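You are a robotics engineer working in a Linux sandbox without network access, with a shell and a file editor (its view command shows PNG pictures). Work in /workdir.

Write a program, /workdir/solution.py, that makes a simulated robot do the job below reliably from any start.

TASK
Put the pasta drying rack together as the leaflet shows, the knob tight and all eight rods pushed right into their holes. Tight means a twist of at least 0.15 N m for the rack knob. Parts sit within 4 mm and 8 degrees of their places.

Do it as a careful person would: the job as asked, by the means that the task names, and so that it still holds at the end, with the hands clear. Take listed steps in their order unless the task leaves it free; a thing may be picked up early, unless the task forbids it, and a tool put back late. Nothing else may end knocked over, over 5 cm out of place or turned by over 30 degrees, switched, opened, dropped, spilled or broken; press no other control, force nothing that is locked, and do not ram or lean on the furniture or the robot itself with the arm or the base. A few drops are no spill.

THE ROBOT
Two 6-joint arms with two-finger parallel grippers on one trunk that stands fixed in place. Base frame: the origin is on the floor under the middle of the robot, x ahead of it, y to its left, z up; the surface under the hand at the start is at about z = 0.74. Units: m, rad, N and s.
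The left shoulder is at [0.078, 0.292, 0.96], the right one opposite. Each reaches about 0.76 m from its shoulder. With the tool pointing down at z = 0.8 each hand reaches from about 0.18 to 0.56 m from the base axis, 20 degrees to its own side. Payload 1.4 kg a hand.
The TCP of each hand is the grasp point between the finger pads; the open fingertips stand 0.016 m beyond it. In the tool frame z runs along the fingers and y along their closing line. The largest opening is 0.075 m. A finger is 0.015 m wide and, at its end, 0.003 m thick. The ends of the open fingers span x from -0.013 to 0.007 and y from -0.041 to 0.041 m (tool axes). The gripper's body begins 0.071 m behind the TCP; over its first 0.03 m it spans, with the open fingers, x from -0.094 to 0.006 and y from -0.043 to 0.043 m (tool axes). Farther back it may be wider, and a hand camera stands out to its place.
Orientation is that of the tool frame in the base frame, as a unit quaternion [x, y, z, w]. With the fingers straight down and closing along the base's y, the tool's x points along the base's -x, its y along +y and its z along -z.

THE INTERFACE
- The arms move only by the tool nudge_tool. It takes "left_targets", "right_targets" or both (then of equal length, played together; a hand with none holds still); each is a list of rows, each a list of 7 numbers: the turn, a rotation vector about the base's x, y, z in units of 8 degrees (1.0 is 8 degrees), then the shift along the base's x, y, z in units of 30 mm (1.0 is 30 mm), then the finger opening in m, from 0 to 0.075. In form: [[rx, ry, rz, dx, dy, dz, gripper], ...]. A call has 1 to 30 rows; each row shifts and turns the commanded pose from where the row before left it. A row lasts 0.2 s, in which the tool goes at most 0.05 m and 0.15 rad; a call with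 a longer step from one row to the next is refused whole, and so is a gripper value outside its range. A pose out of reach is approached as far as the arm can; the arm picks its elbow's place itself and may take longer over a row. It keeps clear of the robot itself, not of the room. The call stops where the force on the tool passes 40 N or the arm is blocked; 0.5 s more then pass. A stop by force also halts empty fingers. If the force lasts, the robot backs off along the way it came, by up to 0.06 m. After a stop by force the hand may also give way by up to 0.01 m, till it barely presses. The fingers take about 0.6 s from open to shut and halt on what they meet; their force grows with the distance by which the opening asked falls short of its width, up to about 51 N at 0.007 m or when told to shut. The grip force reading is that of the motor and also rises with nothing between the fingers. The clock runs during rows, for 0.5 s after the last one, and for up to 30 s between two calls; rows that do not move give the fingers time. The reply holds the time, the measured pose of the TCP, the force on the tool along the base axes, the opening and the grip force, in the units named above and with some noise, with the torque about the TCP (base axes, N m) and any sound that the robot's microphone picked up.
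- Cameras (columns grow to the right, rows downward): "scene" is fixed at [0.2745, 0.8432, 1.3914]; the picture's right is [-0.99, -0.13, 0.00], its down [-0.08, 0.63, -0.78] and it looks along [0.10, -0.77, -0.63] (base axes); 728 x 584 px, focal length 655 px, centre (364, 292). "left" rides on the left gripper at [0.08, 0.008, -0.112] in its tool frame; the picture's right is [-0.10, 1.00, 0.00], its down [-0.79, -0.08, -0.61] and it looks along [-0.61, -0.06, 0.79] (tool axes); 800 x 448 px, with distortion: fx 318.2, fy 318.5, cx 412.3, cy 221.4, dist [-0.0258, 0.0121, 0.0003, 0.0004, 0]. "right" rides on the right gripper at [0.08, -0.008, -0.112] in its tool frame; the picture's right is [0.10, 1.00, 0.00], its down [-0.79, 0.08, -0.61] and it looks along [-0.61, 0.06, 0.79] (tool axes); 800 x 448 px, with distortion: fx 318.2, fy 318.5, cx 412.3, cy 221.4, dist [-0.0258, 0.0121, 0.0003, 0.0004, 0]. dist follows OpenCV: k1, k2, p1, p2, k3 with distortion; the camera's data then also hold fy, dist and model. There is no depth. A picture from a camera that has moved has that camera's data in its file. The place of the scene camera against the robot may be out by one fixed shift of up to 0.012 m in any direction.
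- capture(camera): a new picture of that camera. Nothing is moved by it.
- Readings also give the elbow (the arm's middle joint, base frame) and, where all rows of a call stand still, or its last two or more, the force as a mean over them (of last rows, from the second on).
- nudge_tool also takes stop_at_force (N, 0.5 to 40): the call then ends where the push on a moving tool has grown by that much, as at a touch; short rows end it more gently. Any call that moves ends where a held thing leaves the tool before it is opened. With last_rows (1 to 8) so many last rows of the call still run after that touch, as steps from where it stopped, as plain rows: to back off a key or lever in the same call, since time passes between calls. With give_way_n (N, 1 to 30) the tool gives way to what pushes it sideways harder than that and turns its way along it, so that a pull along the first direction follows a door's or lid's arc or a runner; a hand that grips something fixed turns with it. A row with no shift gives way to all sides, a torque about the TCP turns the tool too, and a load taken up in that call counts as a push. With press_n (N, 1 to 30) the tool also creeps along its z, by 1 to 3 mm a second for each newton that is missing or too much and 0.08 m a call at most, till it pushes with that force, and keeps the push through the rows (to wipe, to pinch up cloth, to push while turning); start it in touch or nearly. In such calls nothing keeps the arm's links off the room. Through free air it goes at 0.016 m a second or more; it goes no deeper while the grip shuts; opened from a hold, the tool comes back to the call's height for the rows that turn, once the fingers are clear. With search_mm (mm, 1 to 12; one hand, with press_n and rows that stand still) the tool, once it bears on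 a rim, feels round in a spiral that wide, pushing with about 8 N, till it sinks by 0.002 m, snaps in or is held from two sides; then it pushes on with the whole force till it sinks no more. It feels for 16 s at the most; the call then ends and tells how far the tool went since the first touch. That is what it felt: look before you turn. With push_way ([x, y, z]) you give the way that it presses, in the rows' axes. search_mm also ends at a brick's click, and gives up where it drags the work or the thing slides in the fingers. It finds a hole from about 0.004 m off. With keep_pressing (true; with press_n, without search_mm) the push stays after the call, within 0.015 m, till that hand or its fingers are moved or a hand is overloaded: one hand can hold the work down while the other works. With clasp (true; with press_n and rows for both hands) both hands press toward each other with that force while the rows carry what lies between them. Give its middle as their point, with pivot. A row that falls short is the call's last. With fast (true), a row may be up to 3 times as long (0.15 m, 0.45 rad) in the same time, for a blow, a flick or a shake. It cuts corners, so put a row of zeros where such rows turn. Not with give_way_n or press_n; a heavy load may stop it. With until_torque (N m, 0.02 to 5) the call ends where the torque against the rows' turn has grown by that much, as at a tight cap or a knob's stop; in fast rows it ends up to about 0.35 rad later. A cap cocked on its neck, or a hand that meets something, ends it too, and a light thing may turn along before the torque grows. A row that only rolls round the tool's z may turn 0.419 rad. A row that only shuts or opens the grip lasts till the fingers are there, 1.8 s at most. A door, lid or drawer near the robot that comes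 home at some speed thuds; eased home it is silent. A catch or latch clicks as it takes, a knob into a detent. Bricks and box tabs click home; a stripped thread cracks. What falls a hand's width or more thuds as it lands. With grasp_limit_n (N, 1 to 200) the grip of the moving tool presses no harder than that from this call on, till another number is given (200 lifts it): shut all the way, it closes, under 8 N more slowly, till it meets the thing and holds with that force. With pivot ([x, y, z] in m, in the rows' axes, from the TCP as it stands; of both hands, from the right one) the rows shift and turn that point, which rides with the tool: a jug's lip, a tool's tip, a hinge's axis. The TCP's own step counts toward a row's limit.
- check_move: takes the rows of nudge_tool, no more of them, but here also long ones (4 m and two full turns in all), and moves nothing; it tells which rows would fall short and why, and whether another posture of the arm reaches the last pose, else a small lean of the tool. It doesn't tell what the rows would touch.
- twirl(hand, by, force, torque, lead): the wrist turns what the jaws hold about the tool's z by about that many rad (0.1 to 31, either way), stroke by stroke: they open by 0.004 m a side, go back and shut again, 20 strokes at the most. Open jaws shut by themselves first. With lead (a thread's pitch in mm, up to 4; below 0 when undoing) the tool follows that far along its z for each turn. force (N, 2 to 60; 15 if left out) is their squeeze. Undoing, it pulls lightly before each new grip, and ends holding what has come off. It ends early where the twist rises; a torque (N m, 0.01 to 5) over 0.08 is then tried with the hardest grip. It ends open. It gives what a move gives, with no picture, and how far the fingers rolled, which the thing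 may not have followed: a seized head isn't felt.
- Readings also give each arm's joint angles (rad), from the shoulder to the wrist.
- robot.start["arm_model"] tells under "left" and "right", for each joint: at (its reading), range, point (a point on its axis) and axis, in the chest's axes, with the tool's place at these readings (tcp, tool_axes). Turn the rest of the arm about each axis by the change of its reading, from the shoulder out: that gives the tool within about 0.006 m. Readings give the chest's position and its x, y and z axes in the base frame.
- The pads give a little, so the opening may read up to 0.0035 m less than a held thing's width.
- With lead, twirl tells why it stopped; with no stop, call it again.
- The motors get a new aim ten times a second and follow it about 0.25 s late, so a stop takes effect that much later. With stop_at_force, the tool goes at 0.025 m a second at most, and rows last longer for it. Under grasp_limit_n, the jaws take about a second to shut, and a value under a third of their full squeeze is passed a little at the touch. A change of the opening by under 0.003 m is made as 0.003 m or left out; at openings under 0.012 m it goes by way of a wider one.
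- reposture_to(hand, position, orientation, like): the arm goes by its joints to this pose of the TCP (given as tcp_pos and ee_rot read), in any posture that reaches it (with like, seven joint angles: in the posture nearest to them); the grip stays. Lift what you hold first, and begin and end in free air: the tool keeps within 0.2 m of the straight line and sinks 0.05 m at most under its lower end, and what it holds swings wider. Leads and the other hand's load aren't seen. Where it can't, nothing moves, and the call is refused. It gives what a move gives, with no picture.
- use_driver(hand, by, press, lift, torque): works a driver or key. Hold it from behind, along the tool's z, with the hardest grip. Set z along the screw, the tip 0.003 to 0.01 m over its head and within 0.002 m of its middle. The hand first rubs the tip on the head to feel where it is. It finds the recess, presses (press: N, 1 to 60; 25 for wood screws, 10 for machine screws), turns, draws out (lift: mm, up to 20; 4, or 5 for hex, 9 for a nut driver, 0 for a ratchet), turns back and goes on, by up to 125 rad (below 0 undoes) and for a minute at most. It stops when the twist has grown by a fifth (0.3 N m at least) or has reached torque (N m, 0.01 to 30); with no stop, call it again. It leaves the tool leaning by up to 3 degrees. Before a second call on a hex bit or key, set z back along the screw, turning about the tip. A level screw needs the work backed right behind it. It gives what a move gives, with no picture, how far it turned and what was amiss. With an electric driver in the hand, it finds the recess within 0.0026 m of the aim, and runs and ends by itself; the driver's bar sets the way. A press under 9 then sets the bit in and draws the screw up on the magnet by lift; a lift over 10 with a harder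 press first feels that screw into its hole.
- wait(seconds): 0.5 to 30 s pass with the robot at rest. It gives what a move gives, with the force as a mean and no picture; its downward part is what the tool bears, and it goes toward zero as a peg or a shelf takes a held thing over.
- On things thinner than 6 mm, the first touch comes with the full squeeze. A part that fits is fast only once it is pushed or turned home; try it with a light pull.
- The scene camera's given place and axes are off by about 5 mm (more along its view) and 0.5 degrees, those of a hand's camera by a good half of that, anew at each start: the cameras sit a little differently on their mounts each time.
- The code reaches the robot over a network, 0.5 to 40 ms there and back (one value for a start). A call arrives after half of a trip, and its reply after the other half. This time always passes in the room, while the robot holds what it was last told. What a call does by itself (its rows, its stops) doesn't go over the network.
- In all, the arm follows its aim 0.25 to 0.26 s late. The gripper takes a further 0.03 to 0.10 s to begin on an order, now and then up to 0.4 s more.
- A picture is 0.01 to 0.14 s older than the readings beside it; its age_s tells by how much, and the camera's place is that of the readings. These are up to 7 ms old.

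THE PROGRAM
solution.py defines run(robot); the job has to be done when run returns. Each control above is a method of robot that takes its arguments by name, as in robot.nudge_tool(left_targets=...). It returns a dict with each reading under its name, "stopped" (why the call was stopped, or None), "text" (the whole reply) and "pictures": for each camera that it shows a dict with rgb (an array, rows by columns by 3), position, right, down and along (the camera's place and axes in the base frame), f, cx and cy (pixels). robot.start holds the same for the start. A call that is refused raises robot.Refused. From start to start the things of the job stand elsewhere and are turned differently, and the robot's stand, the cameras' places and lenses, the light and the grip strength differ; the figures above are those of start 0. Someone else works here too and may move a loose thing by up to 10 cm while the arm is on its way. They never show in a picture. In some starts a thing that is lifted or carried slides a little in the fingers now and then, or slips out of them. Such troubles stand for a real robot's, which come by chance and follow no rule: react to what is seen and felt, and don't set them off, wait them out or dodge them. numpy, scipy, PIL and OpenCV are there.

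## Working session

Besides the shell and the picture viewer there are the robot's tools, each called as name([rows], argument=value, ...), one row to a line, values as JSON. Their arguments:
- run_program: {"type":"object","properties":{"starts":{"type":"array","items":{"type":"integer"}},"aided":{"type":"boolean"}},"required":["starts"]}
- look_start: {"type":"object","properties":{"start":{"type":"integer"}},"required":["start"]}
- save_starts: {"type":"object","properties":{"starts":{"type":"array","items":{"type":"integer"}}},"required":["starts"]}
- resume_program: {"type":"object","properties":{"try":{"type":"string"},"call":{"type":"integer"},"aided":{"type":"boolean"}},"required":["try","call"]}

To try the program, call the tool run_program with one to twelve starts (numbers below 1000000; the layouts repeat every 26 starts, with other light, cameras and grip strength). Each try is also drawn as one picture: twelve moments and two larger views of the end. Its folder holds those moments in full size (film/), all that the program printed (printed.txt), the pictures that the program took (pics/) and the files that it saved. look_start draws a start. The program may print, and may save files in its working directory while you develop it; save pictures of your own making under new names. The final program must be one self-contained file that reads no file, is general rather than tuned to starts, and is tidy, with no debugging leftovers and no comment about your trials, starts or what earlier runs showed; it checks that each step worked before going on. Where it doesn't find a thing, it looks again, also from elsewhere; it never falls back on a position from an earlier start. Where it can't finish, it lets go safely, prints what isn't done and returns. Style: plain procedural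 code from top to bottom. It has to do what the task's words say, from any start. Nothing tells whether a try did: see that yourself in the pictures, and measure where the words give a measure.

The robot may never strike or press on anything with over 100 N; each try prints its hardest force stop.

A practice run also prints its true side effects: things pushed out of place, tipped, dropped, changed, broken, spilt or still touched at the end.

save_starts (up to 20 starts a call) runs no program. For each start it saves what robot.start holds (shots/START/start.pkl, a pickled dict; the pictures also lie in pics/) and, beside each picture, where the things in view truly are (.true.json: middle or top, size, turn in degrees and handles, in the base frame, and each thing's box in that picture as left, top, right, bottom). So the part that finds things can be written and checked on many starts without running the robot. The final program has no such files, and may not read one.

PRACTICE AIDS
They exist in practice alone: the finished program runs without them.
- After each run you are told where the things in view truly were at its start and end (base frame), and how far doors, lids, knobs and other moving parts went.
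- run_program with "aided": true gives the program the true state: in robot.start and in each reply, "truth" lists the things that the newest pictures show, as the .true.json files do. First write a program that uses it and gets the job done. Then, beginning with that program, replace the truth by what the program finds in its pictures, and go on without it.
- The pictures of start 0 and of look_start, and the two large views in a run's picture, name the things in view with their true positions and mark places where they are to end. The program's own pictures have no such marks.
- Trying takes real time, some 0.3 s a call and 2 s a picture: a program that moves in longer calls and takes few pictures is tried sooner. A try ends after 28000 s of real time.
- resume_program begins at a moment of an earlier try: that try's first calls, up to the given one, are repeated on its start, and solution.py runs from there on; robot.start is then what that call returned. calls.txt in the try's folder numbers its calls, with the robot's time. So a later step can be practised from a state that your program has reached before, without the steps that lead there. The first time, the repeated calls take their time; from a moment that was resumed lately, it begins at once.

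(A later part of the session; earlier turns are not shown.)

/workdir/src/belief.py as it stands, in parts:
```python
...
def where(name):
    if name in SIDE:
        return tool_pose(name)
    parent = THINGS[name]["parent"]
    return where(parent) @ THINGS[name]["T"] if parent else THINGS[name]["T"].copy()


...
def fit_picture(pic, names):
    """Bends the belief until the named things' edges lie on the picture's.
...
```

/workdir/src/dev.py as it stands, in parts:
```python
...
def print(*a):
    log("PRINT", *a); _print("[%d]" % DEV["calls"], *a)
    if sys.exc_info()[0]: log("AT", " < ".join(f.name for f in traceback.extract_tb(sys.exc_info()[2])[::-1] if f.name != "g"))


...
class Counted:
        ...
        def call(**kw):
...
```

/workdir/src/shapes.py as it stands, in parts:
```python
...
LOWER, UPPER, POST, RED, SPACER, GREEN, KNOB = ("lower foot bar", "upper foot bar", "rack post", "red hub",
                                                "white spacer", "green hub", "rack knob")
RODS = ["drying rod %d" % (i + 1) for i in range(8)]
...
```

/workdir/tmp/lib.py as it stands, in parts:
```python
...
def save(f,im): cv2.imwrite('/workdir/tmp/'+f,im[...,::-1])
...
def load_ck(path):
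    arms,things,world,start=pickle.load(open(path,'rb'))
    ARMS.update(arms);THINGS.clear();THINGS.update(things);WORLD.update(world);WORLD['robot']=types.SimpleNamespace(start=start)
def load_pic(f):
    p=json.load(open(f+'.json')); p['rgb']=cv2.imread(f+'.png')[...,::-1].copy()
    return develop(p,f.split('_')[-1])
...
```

resume_program(try="035_start3", call=187)

```text
start 3: the program ran to its end; ended at 280 s after 33 calls; force stops 0; side effects: pasta spacer is still touched; picture: runs/038_start3/film.png
truly, at the start (base frame, m): lower foot bar middle [0.5, 0.038, 0.754], turned -6.0 degrees; upper foot bar middle [0.325, -0.072, 0.754], turned 82.0 degrees; rack post middle [0.536, 0.122, 0.753], turned -95.0 degrees; red hub middle [0.468, -0.213, 0.752], turned -93.0 degrees; white spacer middle [0.695, -0.236, 0.757], turned 167.0 degrees; green hub middle [0.613, -0.061, 0.752], turned -156.0 degrees; drying rod middle [0.39, 0.345, 0.759], turned -100.0 degrees; drying rod middle [0.431, 0.337, 0.759], turned -100.0 degrees; drying rod middle [0.473, 0.33, 0.759], turned -100.0 degrees; drying rod middle [0.515, 0.323, 0.759], turned -100.0 degrees; drying rod middle [0.434, -0.408, 0.759], turned -122.0 degrees; drying rod middle [0.47, -0.43, 0.759], turned -122.0 degrees; drying rod middle [0.506, -0.453, 0.759], turned -122.0 degrees; drying rod middle [0.542, -0.475, 0.759], turned -122.0 degrees; rack knob middle [0.538, -0.243, 0.756], turned -18.0 degrees; rod rest middle [0.452, 0.334, 0.75], turned -100.0 degrees
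truly, at the end (base frame, m): lower foot bar middle [0.446, -0.003, 0.754], turned -45.0 degrees; upper foot bar middle [0.446, -0.003, 0.754], turned 44.0 degrees; rack post middle [0.446, -0.003, 0.876], turned -135.0 degrees; red hub middle [0.446, -0.003, 0.93], turned -45.0 degrees; white spacer middle [0.445, -0.003, 1.022], turned -136.0 degrees; green hub middle [0.613, -0.061, 0.752], turned -156.0 degrees; drying rod middle [0.39, 0.345, 0.759], turned -100.0 degrees; drying rod middle [0.431, 0.337, 0.759], turned -100.0 degrees; drying rod middle [0.473, 0.33, 0.759], turned -100.0 degrees; drying rod middle [0.515, 0.323, 0.759], turned -100.0 degrees; drying rod middle [0.434, -0.408, 0.759], turned -122.0 degrees; drying rod middle [0.47, -0.43, 0.759], turned -122.0 degrees; drying rod middle [0.506, -0.453, 0.759], turned -122.0 degrees; drying rod middle [0.542, -0.475, 0.759], turned -122.0 degrees; rack knob middle [0.538, -0.243, 0.756], turned -18.0 degrees; rod rest middle [0.452, 0.334, 0.75], turned -100.0 degrees
```

```bash
cd /workdir; cut -c1-150 runs/038_start3/log.txt
```

```text
[188 242s|5] to 100 lag [ 1.6  5.6  2.9 -0.9 -0.1  5.2] z 98.6 [-3.3, -2.2, -2.6]
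[189 243s|6]    zero rows lag [ 1.5  5.6  3.  -0.8 -0.1  5.2] z 98.7 [-3.0, -3.0, -1.9]
[190 244s|8]    zero rows lag [ 1.5  5.7  3.1 -0.8 -0.   5.2] z 98.7 [-2.2, -2.6, -2.7]
[191 245s|10] to 90 lag [ -0.7 -19.1  23.6 -13.8  -1.9   5.4] z 92.6 [2.5, 1.4, 1.2]
[192 247s|12]    zero rows lag [ -0.8 -19.   23.5 -13.9  -1.8   5.4] z 92.6 [1.7, 2.9, 1.6]
[193 248s|14]    zero rows lag [ -0.8 -19.   23.5 -13.9  -1.8   5.4] z 92.6 [2.3, 1.8, 1.2]
[194 249s|16] to 95 lag [ -0.5 -16.2   9.3  -2.9  -2.1   5.4] z 98.7 [-1.8, -0.3, -2.4]
[195 250s|17]    zero rows lag [ -1.1 -16.1   9.6  -2.6  -2.6   5.5] z 98.9 [-1.1, -0.9, -1.2]
[196 251s|19]    zero rows lag [ -0.5 -16.    9.7  -2.6  -2.1   5.4] z 99.0 [-0.8, -0.4, -0.8]
[197 253s|21] to 87 lag [ -1.4 -12.1  10.3  -5.2   0.6   2.3] z 89.4 [2.4, 2.6, 1.9]
[198 254s|23]    zero rows lag [ -0.9 -11.6   9.8  -4.9   1.1   2.2] z 89.5 [1.9, 2.1, 1.5]
[199 255s|25]    zero rows lag [ -0.8 -11.6   9.7  -5.    1.1   2.2] z 89.4 [2.7, 1.3, 1.6]
[200 256s|27] to 95 lag [-2.8 13.2 -7.8  6.7 -8.  -0.8] z 94.6 [-2.2, -1.8, -1.9]
[201 257s|28]    zero rows lag [-2.9 12.9 -7.4  6.7 -8.  -0.8] z 94.6 [-2.6, -2.0, -1.2]
[202 258s|30]    zero rows lag [-2.8 12.9 -7.2  6.9 -8.  -0.8] z 94.7 [-2.1, -1.6, -1.2]
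[203 260s|31] to 90 lag [ -1.6 -15.4  20.2 -16.   -4.3   3.6] z 93.0 [2.5, 2.0, 1.1]
[204 261s|33]    zero rows lag [ -1.5 -15.5  20.1 -16.1  -4.4   3.6] z 93.0 [2.5, 0.8, 1.2]
[205 262s|34]    zero rows lag [ -1.5 -15.5  20.1 -16.1  -4.4   3.6] z 93.0 [2.5, 1.4, 1.5]
[206 263s|36] to 80 lag [ -1.7 -14.2  14.2  -8.5  -0.6   4. ] z 82.1 [3.7, 2.0, 0.9]
[207 264s|38]    zero rows lag [ -1.7 -14.3  14.2  -8.5  -0.6   4. ] z 82.1 [3.2, 1.6, 0.9]
[208 266s|39]    zero rows lag [ -1.7 -14.3  14.2  -8.5  -0.6   4. ] z 82.1 [2.8, 1.7, 1.4]
[209 267s|41] to 70 lag [ -1.2 -15.1  16.7 -13.3  -8.5   4.3] z 72.4 [1.9, 1.6, 0.8]
[210 268s|43]    zero rows lag [ -1.3 -15.1  16.5 -13.4  -8.4   4.3] z 72.3 [2.1, 2.1, 1.1]
[211 269s|45]    zero rows lag [ -1.3 -15.1  16.5 -13.4  -8.4   4.3] z 72.3 [2.6, 1.9, 1.3]
[212 271s|47] to 63 lag [ -0.8 -14.8  19.6 -12.9  -8.7   4.4] z 66.6 [3.1, 1.0, 1.2]
[213 272s|48]    zero rows lag [ -0.7 -14.1  18.8 -12.9  -8.8   4.4] z 66.7 [2.2, 0.9, 1.6]
[214 273s|50]    zero rows lag [ -0.8 -14.   18.8 -13.   -8.8   4.4] z 66.7 [2.5, 1.1, 0.5]
[215 274s|51] to 70 lag [ -0.5  13.2 -14.6   8.9  -8.9   2.4] z 67.0 [-2.7, -1.1, -1.4]
[216 275s|53]    zero rows lag [ -0.5  13.3 -14.6   8.9  -8.9   2.4] z 67.1 [-1.7, -0.9, -1.1]
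[217 276s|54]    zero rows lag [ -0.4  13.2 -14.5   9.   -9.    2.4] z 67.1 [-1.8, -1.3, -2.0]
[218 277s|56] to 63 lag [  0.7 -15.1  13.3 -13.2  -4.   -1.2] z 64.1 [1.7, 2.2, 1.2]
[219 278s|57]    zero rows lag [  0.6 -15.   13.2 -13.3  -4.   -1.2] z 64.1 [2.2, 2.3, 0.8]
[220 280s|59]    zero rows lag [  0.6 -15.   13.2 -13.3  -4.   -1.2] z 64.1 [2.7, 2.1, 2.2]
[220 280s|59] END
```

```bash
cd /workdir; cat src/vision.py; ls runs/035_start0/pics | head -5
```

```text
# ---------------------------------------------------------------- pictures

def project(pic, X):
    """Pixels of points given in the camera's frame."""
    k1, k2, p1, p2, k3 = pic.get("dist", np.zeros(5))
    z = np.maximum(X[..., 2], 0.01)
    x, y = X[..., 0] / z, X[..., 1] / z
    r2 = np.minimum(x * x + y * y, 4.0)
    k = 1 + r2 * (k1 + r2 * (k2 + r2 * k3))
    return np.stack([pic["cx"] + pic["f"] * (x * k + 2 * p1 * x * y + p2 * (r2 + 2 * x * x)),
                     pic["cy"] + pic.get("fy", pic["f"]) * (y * k + p1 * (r2 + 2 * y * y) + 2 * p2 * x * y)], -1)


def stated_pose(pic):
    u, _, v = np.linalg.svd(np.array([pic["right"], pic["down"], pic["along"]]).T)
    return pose(pic["position"], u @ v)


def in_frame(pic, P, uv, border=5):
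    h, w = pic["rgb"].shape[:2]
    return (P[..., 2] > 0.03) & (uv[..., 0] > border) & (uv[..., 0] < w - 1 - border) & (uv[..., 1] > border) & (uv[..., 1] < h - 1 - border)


def lookup(image, uv):
    return cv2.remap(image, uv.astype(np.float32), None, cv2.INTER_LINEAR, borderMode=cv2.BORDER_REPLICATE)


def ramp(x, zero, one):
    return np.clip((x - zero) / (one - zero), 0, 1)


def tints(rgb):
    """Per pixel: red against blue, green against both, and lightness, all as logarithms."""
    L = np.log(cv2.GaussianBlur(rgb.astype(np.float32), (0, 0), 0.8) + 4)
    return np.dstack([L[..., 0] - L[..., 2], L[..., 1] - (L[..., 0] + L[..., 2]) / 2, L.mean(2)])


def colour_maps(tint):
    """How much each pixel looks like each material, from its tint relative to the table's."""
    u, v, light = tint[..., 0], tint[..., 1], tint[..., 2]
    warm = ramp(u, 0.25, 0.45) * ramp(v, -0.22, -0.12) * ramp(v, 0.3, 0.2)
    maps = {"red": ramp(v, -0.15, -0.3) * ramp(u, 0.4, 0.6),
            "green": ramp(v, 0.18, 0.35) * ramp(u, 0.5, 0.3),
            "wood": warm * ramp(v, -0.01, 0.035) * ramp(light, -1.1, -0.6),
            "brown": warm * ramp(v, 0.06, 0.02) * ramp(light, 0.2, -0.2),
            "white": ramp(u, 0.04, 0.12) * ramp(u, 0.48, 0.38) * ramp(np.abs(v), 0.12, 0.06) * ramp(light, -0.5, -0.2),
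            "table": ramp(np.abs(u), 0.14, 0.07) * ramp(np.abs(v), 0.1, 0.05) * ramp(np.abs(light), 0.9, 0.6)}
    return {name: m.astype(np.float32) for name, m in maps.items()}


def outline(shape, eye):
    """The edge samples that face an eye in the shape's frame: point, tangent, way out, and whether on the silhouette."""
    E = shape["edges"]
    sight = eye - E[:, :3]
    sight /= np.linalg.norm(sight, axis=1, keepdims=True)
    facing = np.column_stack([(sight * E[:, 6:9]).sum(1), (sight * E[:, 9:12]).sum(1)])
    keep = facing.max(1) > 0.12
    X, tangent, out, rim = E[keep, :3], E[keep, 3:6], (E[:, 6:9] + E[:, 9:12])[keep], facing[keep].min(1) < 0.06
    r, z, nr, nz = shape["lathe"].T
    c = (r + nz / nr * (z - eye[2])) / (np.hypot(eye[0], eye[1]) + 1e-9)
    ok = np.abs(c) < 0.95
    for s in (-1, 1) if ok.any() else ():
        a = np.arctan2(eye[1], eye[0]) + s * np.arccos(c[ok])
        P = np.column_stack([r[ok] * np.cos(a), r[ok] * np.sin(a), z[ok]])
        normal = np.column_stack([nr[ok] * np.cos(a), nr[ok] * np.sin(a), nz[ok]])
        along = np.cross(normal, eye - P)
        X, out, rim = np.vstack([X, P]), np.vstack([out, normal]), np.concatenate([rim, np.ones(len(P), bool)])
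        tangent = np.vstack([tangent, along / np.linalg.norm(along, axis=1, keepdims=True)])
    return X, tangent, out, rim


def behind_solids(P, solids, grow):
    """Which points are hidden by convex bodies, all in the camera's frame."""
    slope = solids[:, :, :3] @ P.T
    t = (grow - solids[:, :, 3:]) / np.where(np.abs(slope) < 1e-9, 1e-9, slope)
    enter = np.where(slope <= -1e-9, t, 0).max(1)
    leave = np.where(slope > -1e-9, t, 1).min(1)
    return (np.maximum(enter, 0) < np.minimum(leave, 1)).any(0)


def behind_balls(P, balls):
    reach = np.linalg.norm(P, axis=1) + 1e-9
    along = balls[:, :3] @ P.T / reach
    aside = (balls[:, :3] ** 2).sum(1)[:, None] - along ** 2
    return ((aside < balls[:, 3:] ** 2) & (along > 0.01) & (along < reach)).any(0)


def edge_samples(pic, shape, T, solids, balls):
    """The visible edge samples of a shape whose pose in the camera's frame is T."""
    X, tangent, out, rim = outline(shape, inv(T)[:3, 3])
    P = apply(T, X)
    uv = project(pic, P)
    along = project(pic, P + 1e-3 * tangent @ T[:3, :3].T) - uv
    size = np.linalg.norm(along, axis=1) + 1e-9
    keep = in_frame(pic, P, uv) & (size * P[:, 2] > 2e-4 * pic["f"])
    keep[keep] = ~behind_solids(P[keep], shape["solids"] @ inv(T), -2e-4)
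    keep[keep] = ~(behind_solids(P[keep], solids, 0.001) | behind_balls(P[keep], balls))
    normal = np.column_stack([along[:, 1], -along[:, 0]]) / size[:, None]
    outward = ((project(pic, P + 1e-3 * out @ T[:3, :3].T) - uv) * normal).sum(1)
    normal[outward < 0] *= -1
    return {"X": X[keep], "uv": uv[keep], "normal": normal[keep], "rim": rim[keep], "weight": np.minimum(1, 0.7 * size[keep])}


def find_edges(pic, colour, S, reach):
    """Adds to each sample the four likeliest edges along its normal: their offsets and merits."""
    count = len(S["uv"])
    k = np.arange(-reach - 4, reach + 4.1, 0.5)
    along = np.column_stack([-S["normal"][:, 1], S["normal"][:, 0]])
    at = S["uv"][:, None, None] + k[:, None] * S["normal"][:, None, None] + np.arange(-2, 3)[:, None, None] * along[:, None, None]
    at = at.reshape(count * 5, len(k), 2).astype(np.float32)
    profile = cv2.remap(pic["smooth"], at, None, cv2.INTER_CUBIC, borderMode=cv2.BORDER_REPLICATE).reshape(count, 5, -1, 3).mean(1)
    likeness = lookup(pic["maps"][colour], at).reshape(count, 5, -1).mean(1)
    slope = np.pad(np.linalg.norm(profile[:, 2:] - profile[:, :-2], axis=2), ((0, 0), (1, 1)))
    mid, before, after = slope[:, 8:-8], slope[:, 7:-9], slope[:, 9:-7]
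    inside, outside = np.maximum(likeness[:, 3:-13], likeness[:, 5:-11]), likeness[:, 14:-2]
    as_rim = (0.05 + 0.95 * inside) * (1 - 0.5 * outside)
    as_crease = 0.05 + 0.55 * np.minimum(1, 2 * np.minimum(inside, outside) + 0.5 * np.maximum(inside, outside))
    merit = ((mid > before) & (mid >= after)) * mid ** 2 / (mid ** 2 + 25) * np.where(S["rim"][:, None], as_rim, as_crease)
    offset = k[8:-8] + 0.25 * (after - before) / np.maximum(2 * mid - before - after, 1e-6) + 0.15 * S["rim"][:, None]
    best = np.argsort(-merit, 1)[:, :4]
    S["offset"], S["merit"] = np.take_along_axis(offset, best, 1), np.take_along_axis(merit, best, 1)


def edge_rows(pic, S, T):
    """How far each sample lies along its normal under the pose T, and how that changes with a twist of the shape."""
    P = apply(T, S["X"])
    uv = project(pic, P)
    g = np.column_stack([((project(pic, P + 1e-5 * T[:3, i]) - uv) * S["normal"]).sum(1) for i in range(3)]) / 1e-5
    return ((uv - S["uv"]) * S["normal"]).sum(1), np.hstack([g, np.cross(S["X"], g)])


def match_edges(S, now, spread):
    """For each sample, the way to its edge and the trust in that."""
    gap = S["offset"] - now[:, None]
    w = S["merit"] * np.exp(-0.5 * (gap / np.reshape(spread, (-1, 1))) ** 2)
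    total = w.sum(1)
    return (w * gap).sum(1) / np.maximum(total, 1e-9), np.minimum(total, 1) * total / (total + 0.05)
000_left.json
000_left.png
000_right.json
000_right.png
000_scene.json
```

```bash
cd /workdir; cat src/finding.py; for s in 1 2 3; do grep -v "see scene" runs/035_start$s/log.txt | grep -E "see (left|right) PO|seated \('(PO|UP|RE|SP|GR)', np.True" | cut -c1-60 | head -14; done
```

```text
# ---------------------------------------------------------------- finding things on the table

CELL = 0.002
FIELD_X, FIELD_Y = np.arange(0.16, 0.92, CELL), np.arange(-0.68, 0.68, CELL)
ROD_ON_REST, ROD_ROW = 0.019, (-0.0635, -0.0212, 0.0212, 0.0635)


def lying(name):
    """The ways in which a part lies about, the usual one first: height of its middle, its turn, half length and width, and yaw symmetry."""
    if name in (LOWER, UPPER):
        return [(0.014, np.eye(3), 0.118, 0.02, np.pi)]
    if name == POST:
        return [(0.013, ry(np.pi / 2), 0.128, 0.012, 2 * np.pi)]
    if name in (RED, GREEN):
        return [(0.012, np.eye(3), HUB_HALF, HUB_HALF, np.pi / 2), (HUB_HALF, rx(np.pi / 2), HUB_HALF, 0.014, np.pi)]
    if name == SPACER:
        return [(0.017, np.eye(3), 0.015, 0.015, np.pi / 2), (0.014, ry(np.pi / 2), 0.017, 0.014, np.pi)]
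    if name == KNOB:
        return [(0.016, np.eye(3), 0.015, 0.015, 0.0), (0.0155, ry(np.pi / 2 - 0.09), 0.016, 0.015, 2 * np.pi)]
    return [(height, ry(np.pi / 2), ROD_HALF, 0.005, np.pi) for height in (ROD_ON_REST, 0.005)]


def top_view(pic, colour, height):
    """A colour map laid on a level plane; rows run along the base's x, columns along its y."""
    x, y = np.meshgrid(FIELD_X, FIELD_Y, indexing="ij")
    P = apply(inv(camera_state(pic)[0]), np.dstack([x, y, np.full_like(x, TABLE + height)]))
    uv = project(pic, P)
    return lookup(pic["maps"][colour], uv) * in_frame(pic, P, uv, 1).astype(np.float32)


def likely_places(pic, name, way, count, row=(0.0,)):
    """The places (x, y, yaw) where a patch of the part's colour and size lies, or a row of such patches side by side."""
    height, _, length, width, period = way
    image = top_view(pic, SHAPES[name]["colour"], height)
    if name in (SPACER, KNOB):
        surround = 0.7 * image + 0.5 * (1 - top_view(pic, "table", height))
    else:
        surround = image
    cells = int((np.hypot(length, max(row)) + 0.035) / CELL)
    x, y = CELL * np.mgrid[-cells:cells + 1, -cells:cells + 1]
    yaws = np.arange(0, min(period, np.pi) - 0.01, min(0.26, 0.8 * width / length + 0.02)) if period else [0.0]
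    scores = []
    for yaw in yaws:
        across = np.min([np.abs(y * np.cos(yaw) - x * np.sin(yaw) - offset) for offset in row], 0)
        beyond = np.maximum(np.abs(x * np.cos(yaw) + y * np.sin(yaw)) - length, across - width)
        inner, outer = (beyond < 0).astype(np.float32), ((beyond > 0.6 * width) & (beyond < 0.6 * width + 0.012)).astype(np.float32)
        scores.append(cv2.filter2D(image, -1, inner / inner.sum()) - cv2.filter2D(surround, -1, outer / outer.sum()))
    best, turn_index = np.max(scores, 0), np.argmax(scores, 0)
    x, y = np.meshgrid(FIELD_X, FIELD_Y, indexing="ij")
    places = []
    while len(places) < count and best.max() > 0.2:
        i, j = np.unravel_index(best.argmax(), best.shape)
        yaw, dx, dy = yaws[turn_index[i, j]], x - FIELD_X[i], y - FIELD_Y[j]
        places.append((FIELD_X[i], FIELD_Y[j], yaw))
        best[(np.abs(dx * np.cos(yaw) + dy * np.sin(yaw)) < length + 0.02) & (np.abs(dy * np.cos(yaw) - dx * np.sin(yaw)) < width + 0.012)] = 0
    return places


def overlaps(name, T):
    """The known parts in whose room a part at T would lie."""
    balls = SHAPES[name]["balls"]
    centres = apply(T, balls[:, :3])
    return [other for other in THINGS if other in SHAPES and other != name
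            and (box_distance(centres, part_boxes(other, where(other))) < 0.3 * balls[:, 3]).mean() > 0.15]


def try_place(pic, name, T, doubt):
    """Fits one part from a guess, the camera taken as it is believed; returns the agreement and the fitted pose."""
    P, before = WORLD["P"], THINGS.get(name)
    WORLD["P"] = np.zeros((SIZE, SIZE))
    put(name, T, doubt)
    score = fit_picture(pic, [name])[0].get(name, 0.0)
    T = where(name)
    S = view_of(pic, [name]).get(name)
    whole = outline(SHAPES[name], apply(inv(T), camera_state(pic)[0][:3, 3]))[0]
    WORLD["P"] = P
    del THINGS[name]
    if before:
        THINGS[name] = before
    return (score * min(1.0, len(S["X"]) / len(whole) / 0.55) if S else 0.0), T


def try_lying(pic, name, way, x, y, yaw):
    """Fits a part that lies in the given way near a place; returns the agreement and the pose."""
    T = pose([x, y, TABLE + way[0]], rz(yaw) @ way[1])
    if overlaps(name, T):
        return 0.0, T
    score, T = try_place(pic, name, T, [0.006, 0.006, 0.001, 0.005, 0.005, 0.04 + 0.002 / way[2]])
    return score, pose([T[0, 3], T[1, 3], TABLE + way[0]], rz(yaw_of(T[:3, :3] @ way[1].T)) @ way[1])


def enter(name, T):
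    put(name, T, [0.012, 0.012, 0.0005 if name in RODS else 1e-4, 0.001, 0.001, 0.06])


def search(pic, names, fallen, need=0.72):
    """Looks in one picture for parts whose places are not known, fallen over if need be, and enters those that it finds."""
    tries = []
    for name in names:
        for way in lying(name)[:1 + fallen]:
            for x, y, yaw in likely_places(pic, name, way, 10 if name in RODS else 4):
                for extra in np.arange(0, way[4] + 1e-6 - 0.5, 0.52 if name in (SPACER, KNOB) else np.pi) if way[4] else (0,):
                    tries.append((*try_lying(pic, name, way, x, y, yaw + extra), name))
    for score, T, name in sorted(tries, key=lambda t: -t[0]):
        if score >= need and name not in THINGS and not overlaps(name, T):
            enter(name, T)


def search_rests(pic):
    """Looks for rests with their four rods, and enters those that it finds."""
    way = lying(RODS[0])[0]
    found = []
    for x, y, yaw in likely_places(pic, RODS[0], way, 4, ROD_ROW):
        rest = pose([x, y, TABLE + 0.008], rz(yaw))
        if all(np.linalg.norm(T[:2, 3] - [x, y]) > 0.12 for T in WORLD["rests"]):
            fits = [try_lying(pic, RODS[0], way, *apply(rest, [0, offset, 0])[:2], yaw) for offset in ROD_ROW]
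            good = [(T, offset) for (score, T), offset in zip(fits, ROD_ROW) if score > 0.7]
            if len(good) == 4:
                R = rz(yaw + np.mean([wrap(np.arctan2(T[1, 2], T[0, 2]) - yaw, np.pi) for T, _ in good]))
                middle = np.mean([T[:3, 3] - offset * R[:, 1] for T, offset in good], 0)
                found.append((sum(score for score, _ in fits), pose([*middle[:2], TABLE], R)))
    for _, rest in sorted(found, key=lambda f: -f[0]):
        if len(WORLD["rests"]) < 2 and all(np.linalg.norm(T[:2, 3] - rest[:2, 3]) > 0.12 for T in WORLD["rests"]):
            for rod, offset in zip(RODS[4 * len(WORLD["rests"]):], ROD_ROW):
                enter(rod, rest @ pose([0, offset, way[0]], way[1]))
            WORLD["rests"].append(rest)


def yaw_of(R):
    return np.arctan2(R[1, 0] - R[0, 1], R[0, 0] + R[1, 1])


def find_leaflet(pic):
    """The leaflet's card as a box: the leaning rectangle that best covers a patch of paper colour."""
    C = inv(camera_state(pic)[0])
    inner = [(0, y, z) for y in np.linspace(-0.205, 0.205, 9) for z in np.linspace(0.012, 0.29, 6)]
    outer = [(0, y, -0.015) for y in np.linspace(-0.2, 0.2, 15)] + [(0, y, z) for y in (-0.235, 0.235) for z in np.linspace(0.01, 0.15, 4)]
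    places = np.array([(x, y, TABLE) for x in np.arange(0.5, 1.0, 0.01) for y in np.arange(-0.35, 0.35, 0.01)])
    best = (0.45, None)
    for yaw in np.radians(np.arange(-36, 37, 3)):
        R = rz(yaw) @ ry(np.pi / 6)
        P = apply(C, places[:, None] + np.array(inner + outer) @ R.T)
        uv = project(pic, P)
        seen = in_frame(pic, P, uv, 1)
        paper, table = lookup(pic["maps"]["white"], uv), lookup(pic["maps"]["table"], uv)
        score = np.where(seen, paper - table, 0.3)[:, :len(inner)].mean(1) * np.where(seen, table, 0.3)[:, len(inner):].mean(1)
        if score.max() > best[0]:
            best = (score.max(), pose(places[score.argmax()] + R @ [0.05, 0, 0.15], R))
    return best


def find_table_edge(pic):
    """How sharply the table's colour sets in at its near edge, and the x of that edge."""
    x, y = np.meshgrid(np.arange(0.15, 0.5, 0.003), np.arange(-0.45, 0.45, 0.01), indexing="ij")
    P = apply(inv(camera_state(pic)[0]), np.dstack([x, y, np.full_like(x, TABLE)]))
    share = lookup(pic["maps"]["table"], project(pic, P)).mean(1)
    rise = share[4:] - share[:-4]
    return rise.max(), x[rise.argmax() + 2, 0]


def part_boxes(name, T, grow=0.0):
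    return [(T @ pose(box[:3]), box[3:] + grow) for box in SHAPES[name]["boxes"]]


def box_distance(points, boxes, reach=0.11):
    """The signed distance from each point to the nearest of the boxes, up to a reach."""
    flat = np.reshape(points, (-1, 3))
    nearest, heights = np.full(len(flat), reach), flat[:, 2].copy()
    for T, half in boxes:
        span = np.abs(T[:3, :3]) @ half + reach
        near = np.flatnonzero(np.abs(heights - T[2, 3]) < span[2])
        near = near[np.abs(flat[near, 1] - T[1, 3]) < span[1]]
        if len(near):
            x, y, z = np.abs(T[:3, :3].T @ (flat[near] - T[:3, 3]).T) - half[:, None]
            outside = np.sqrt(np.maximum(x, 0) ** 2 + np.maximum(y, 0) ** 2 + np.maximum(z, 0) ** 2)
            nearest[near] = np.minimum(nearest[near], outside + np.minimum(np.maximum(x, np.maximum(y, z)), 0))
    return nearest.reshape(np.shape(points)[:-1])
[46 69s|123]   see left PO 0.92/2.5 SP 0.98/4.4 GR 0.94/5.2 
[88 117s|193]   seated ('UP', np.True_, [0.5, -0.0, 0.5])
[92 125s|201]   see left PO 0.97/1.2 r1 0.75/0.9 r2 0.91/0.8
[101 137s|220]   see left PO 0.94/1.0 r1 0.67/0.8 r2 0.77/0.
[106 142s|226]   see left PO 0.37/0.4 r1 0.91/0.7 r2 0.89/0.
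[106 142s|227]   see left PO 0.73/0.3 r1 0.91/0.0 r2 0.89/0.
[113 155s|247]   see left PO 0.92/0.8 LO 0.91/0.4 UP 0.99/0.
[118 160s|252]   see left PO 0.39/0.1 LO 0.94/0.2 UP 0.97/0.
[118 160s|253]   see left PO 0.76/1.6 LO 0.94/0.1 UP 0.97/0.
[121 167s|262]   see left PO 0.30/0.0 | PO [-1.4 -0.1 42.9] 
[123 171s|270]   see right PO 0.44/0.2 UP 0.93/0.3 LO 0.96/0
[124 171s|271]   see left PO 0.30/0.0 | PO [-1.6 -0.1 42.6] 
[128 175s|277]   see right PO 0.63/1.1 UP 0.89/0.1 LO 0.97/0
[129 175s|278]   see left PO 0.29/0.0 | PO [ 2.  -0.1 33.9] 
[19 38s|73]   see left PO 0.86/7.0 RE 0.84/7.7 GR 0.89/7.3 r
[83 155s|247]   seated ('UP', np.True_, [0.3, -0.1, 0.4])
[87 164s|254]   see left PO 0.86/2.0 r1 0.90/1.7 LO 0.87/1.5
[94 170s|261]   see left PO 0.79/1.0 r1 0.90/1.0 LO 0.89/1.2
[96 172s|264]   see left PO 0.92/0.2 r2 0.91/1.1 r3 0.90/1.2
[101 178s|270]   see left PO 0.91/1.0 r2 0.95/0.5 r3 0.88/0.
[104 180s|274]   see left PO 0.89/1.1 r1 0.89/0.8 r2 0.95/0.
[109 186s|280]   see left PO 0.84/1.1 r1 0.89/0.6 r2 0.89/0.
[112 195s|304]   see left PO 0.60/0.0 SP 0.77/3.0 r7 0.82/3.
[114 200s|317]   see right PO 0.85/4.2 UP 0.98/1.5 LO 0.99/1
[115 200s|319]   see left PO 0.36/0.0 SP 0.78/0.2 r7 0.82/0.
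[119 205s|326]   see right PO 0.85/0.8 UP 0.97/0.5 LO 0.95/0
[120 205s|328]   see left PO 0.35/0.5 SP 0.87/0.9 r7 0.82/1.
[123 207s|332]   see right PO 0.85/0.3 UP 0.96/0.2 LO 0.98/0
[2 10s|34]   see left PO 0.80/0.9 r5 0.76/1.3 r6 0.78/1.2 r7
[81 109s|181]   seated ('UP', np.True_, [0.4, -0.0, 0.3])
[85 118s|188]   see left PO 0.90/1.2 LO 0.99/0.2 UP 0.97/0.1
[92 125s|197]   see left PO 0.92/0.8 LO 0.98/0.1 UP 0.92/0.1
[94 127s|200]   see left PO 0.92/0.2 r7 0.89/0.2 r6 0.83/0.0
[99 132s|206]   see left PO 0.89/2.0 r7 0.88/0.3 r6 0.87/0.2
[102 135s|210]   see left PO 0.95/1.8 r7 0.92/1.6 r6 0.94/1.
[107 140s|216]   see left PO 0.36/0.6 r7 0.93/0.9 r8 0.84/1.
[110 146s|227]   see left PO 0.34/0.0 | PO [ 0.1  2.4 41.5] 
[112 152s|237]   see right PO 0.87/3.1 UP 0.96/1.1 LO 0.98/1
[113 152s|238]   see left PO 0.44/0.0 | PO [ 0.8  1.6 43.6] 
[117 156s|244]   see right PO 0.86/0.9 UP 0.96/0.1 LO 0.98/0
[118 156s|245]   see left PO 0.32/0.5 r3 0.92/1.5 r2 0.89/1.
[124 165s|256]   see right PO 0.91/1.5 UP 0.96/0.2 LO 0.97/0
```

```bash
cd /workdir; ls runs/035_start1/pics | sed -n '60,66p'; cat > tmp/vw.py <<'EOF'
"""vw.py name run:call[:x0,y0,x1,y1] ... : fit one thing, colour samples by trust"""
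import sys,glob
exec(open('/workdir/tmp/lib.py').read())
L={'LO':LOWER,'UP':UPPER,'PO':POST,'RE':RED,'SP':SPACER,'GR':GREEN,'KN':KNOB,**{'r%d'%(i+1):r for i,r in enumerate(RODS)}}
names=[L[n] for n in sys.argv[1].split(',')]
ims=[]
_ag=agreement; keep=[]
def agreement(S): keep.append(S); return _ag(S)
for a in sys.argv[2:]:
    run,c,*box=a.split(':'); c=int(c)
    load_ck('/workdir/runs/%s/ck/%03d_m.pkl'%(run,c))
    pic=load_pic(glob.glob('/workdir/runs/%s/pics/%03d_*.png'%(run,c))[0][:-4])
    keep.clear(); sc,_=fit_picture(pic,names); print(a,sc)
    im=cv2.resize(np.clip(pic['rgb']*1.5,0,255).astype(np.uint8),None,fx=2,fy=2,interpolation=cv2.INTER_CUBIC)
    for S in keep:
        f=np.minimum(1,S['trust']/np.where(S['rim'],.45,.3))
        for (u,v),t,r in zip(S['uv'],f,S['rim']): cv2.circle(im,(int(2*u+.5),int(2*v+.5)),3 if r else 2,(int(255*(1-t)),int(255*t),0),-1)
    if box: x0,y0,x1,y1=[2*int(v) for v in box[0].split(',')]; im=im[y0:y1,x0:x1]
    ims.append(im)
save('m.png',np.hstack(ims))
EOF
python3 tmp/vw.py PO 035_start0:83:280,0,520,400 035_start1:121:280,0,520,400 035_start3:107:280,0,520,400 035_start3:113:280,0,520,400
```

```text
078_left.png
084_left.json
084_left.png
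085_scene.json
085_scene.png
087_left.json
087_left.png
035_start0:83:280,0,520,400 {'rack post': 0.08255174404847089}Traceback (most recent call last):
  File "/workdir/tmp/vw.py", line 12, in <module>
    pic=load_pic(glob.glob('/workdir/runs/%s/pics/%03d_*.png'%(run,c))[0][:-4])
                 ~~~~~~~~~~~~~~~~~~~~~~~~~~~~~~~~~~~~~~~~~~~~~~~~~~~~~^^^
IndexError: list index out of range
```

View /workdir/tmp/m.png

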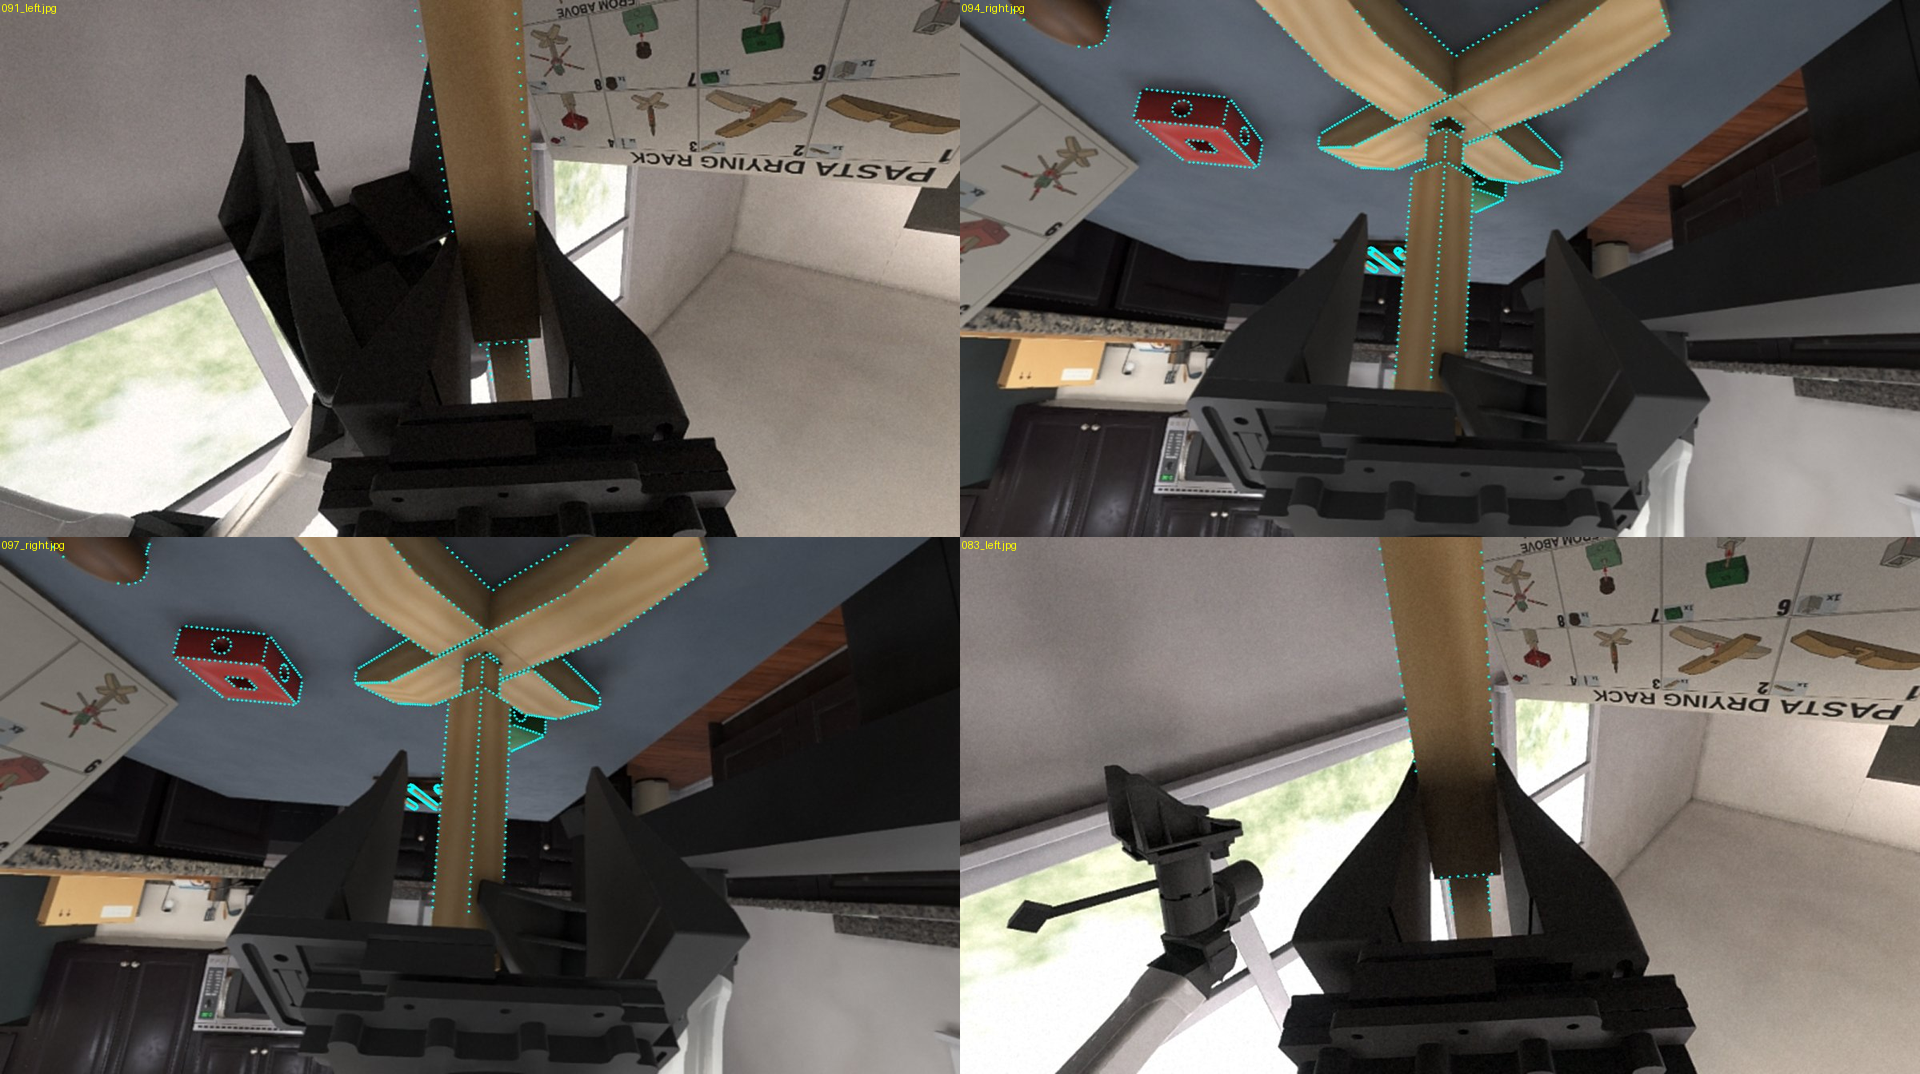

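```bash
cd /workdir; ls runs/035_start0/pics/*.png | xargs -n1 basename | sed -n '25,40p' | tr '\n' ' '; echo; ls runs/035_start0/ov | sed -n '22,36p' | tr '\n' ' '; sed -n '80,86p' runs/035_start0/calls.txt
```

```text
062_left.png 063_right.png 064_scene.png 068_left.png 074_left.png 076_left.png 082_left.png 083_scene.png 085_left.png 093_left.png 094_scene.png 096_left.png 099_right.png 100_left.png 104_right.png 105_left.png 
048_right.jpg 053_left.jpg 054_right.jpg 055_scene.jpg 058_left.jpg 063_left.jpg 065_left.jpg 070_left.jpg 071_scene.jpg 073_left.jpg 080_left.jpg 081_scene.jpg 083_left.jpg 085_right.jpg 086_left.jpg 80 107.5 s capture
81 108.5 s capture
82 113.7 s nudge_tool
83 113.7 s capture
84 118.6 s nudge_tool
85 118.7 s capture
86 119.1 s capture
```

```bash
cd /workdir; cat >> tmp/lib.py <<'EOF'
def pic_of(run,call):
    import glob
    caps=[int(l.split()[0]) for l in open('/workdir/runs/%s/calls.txt'%run) if l.strip().endswith('capture')]
    files=[f for f in sorted(glob.glob('/workdir/runs/%s/pics/*.png'%run),key=lambda f:int(f.split('/')[-1].split('_')[0])) if '/000_' not in f]
    return load_pic(files[caps.index(call)-len(caps)][:-4])
EOF
sed -i "s|pic=load_pic(glob.*|pic=pic_of(run,c)|" tmp/vw.py; python3 tmp/vw.py PO 035_start0:83:280,0,520,400 035_start1:121:280,0,520,400 035_start3:107:280,0,520,400 035_start3:113:280,0,520,400
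```

```text
035_start0:83:280,0,520,400 {'rack post': 0.5475247255430766}
035_start1:121:280,0,520,400 {'rack post': 0.30328409423721225}
035_start3:107:280,0,520,400 {'rack post': 0.3763705778899073}
035_start3:113:280,0,520,400 {'rack post': 0.4351351820227583}
```

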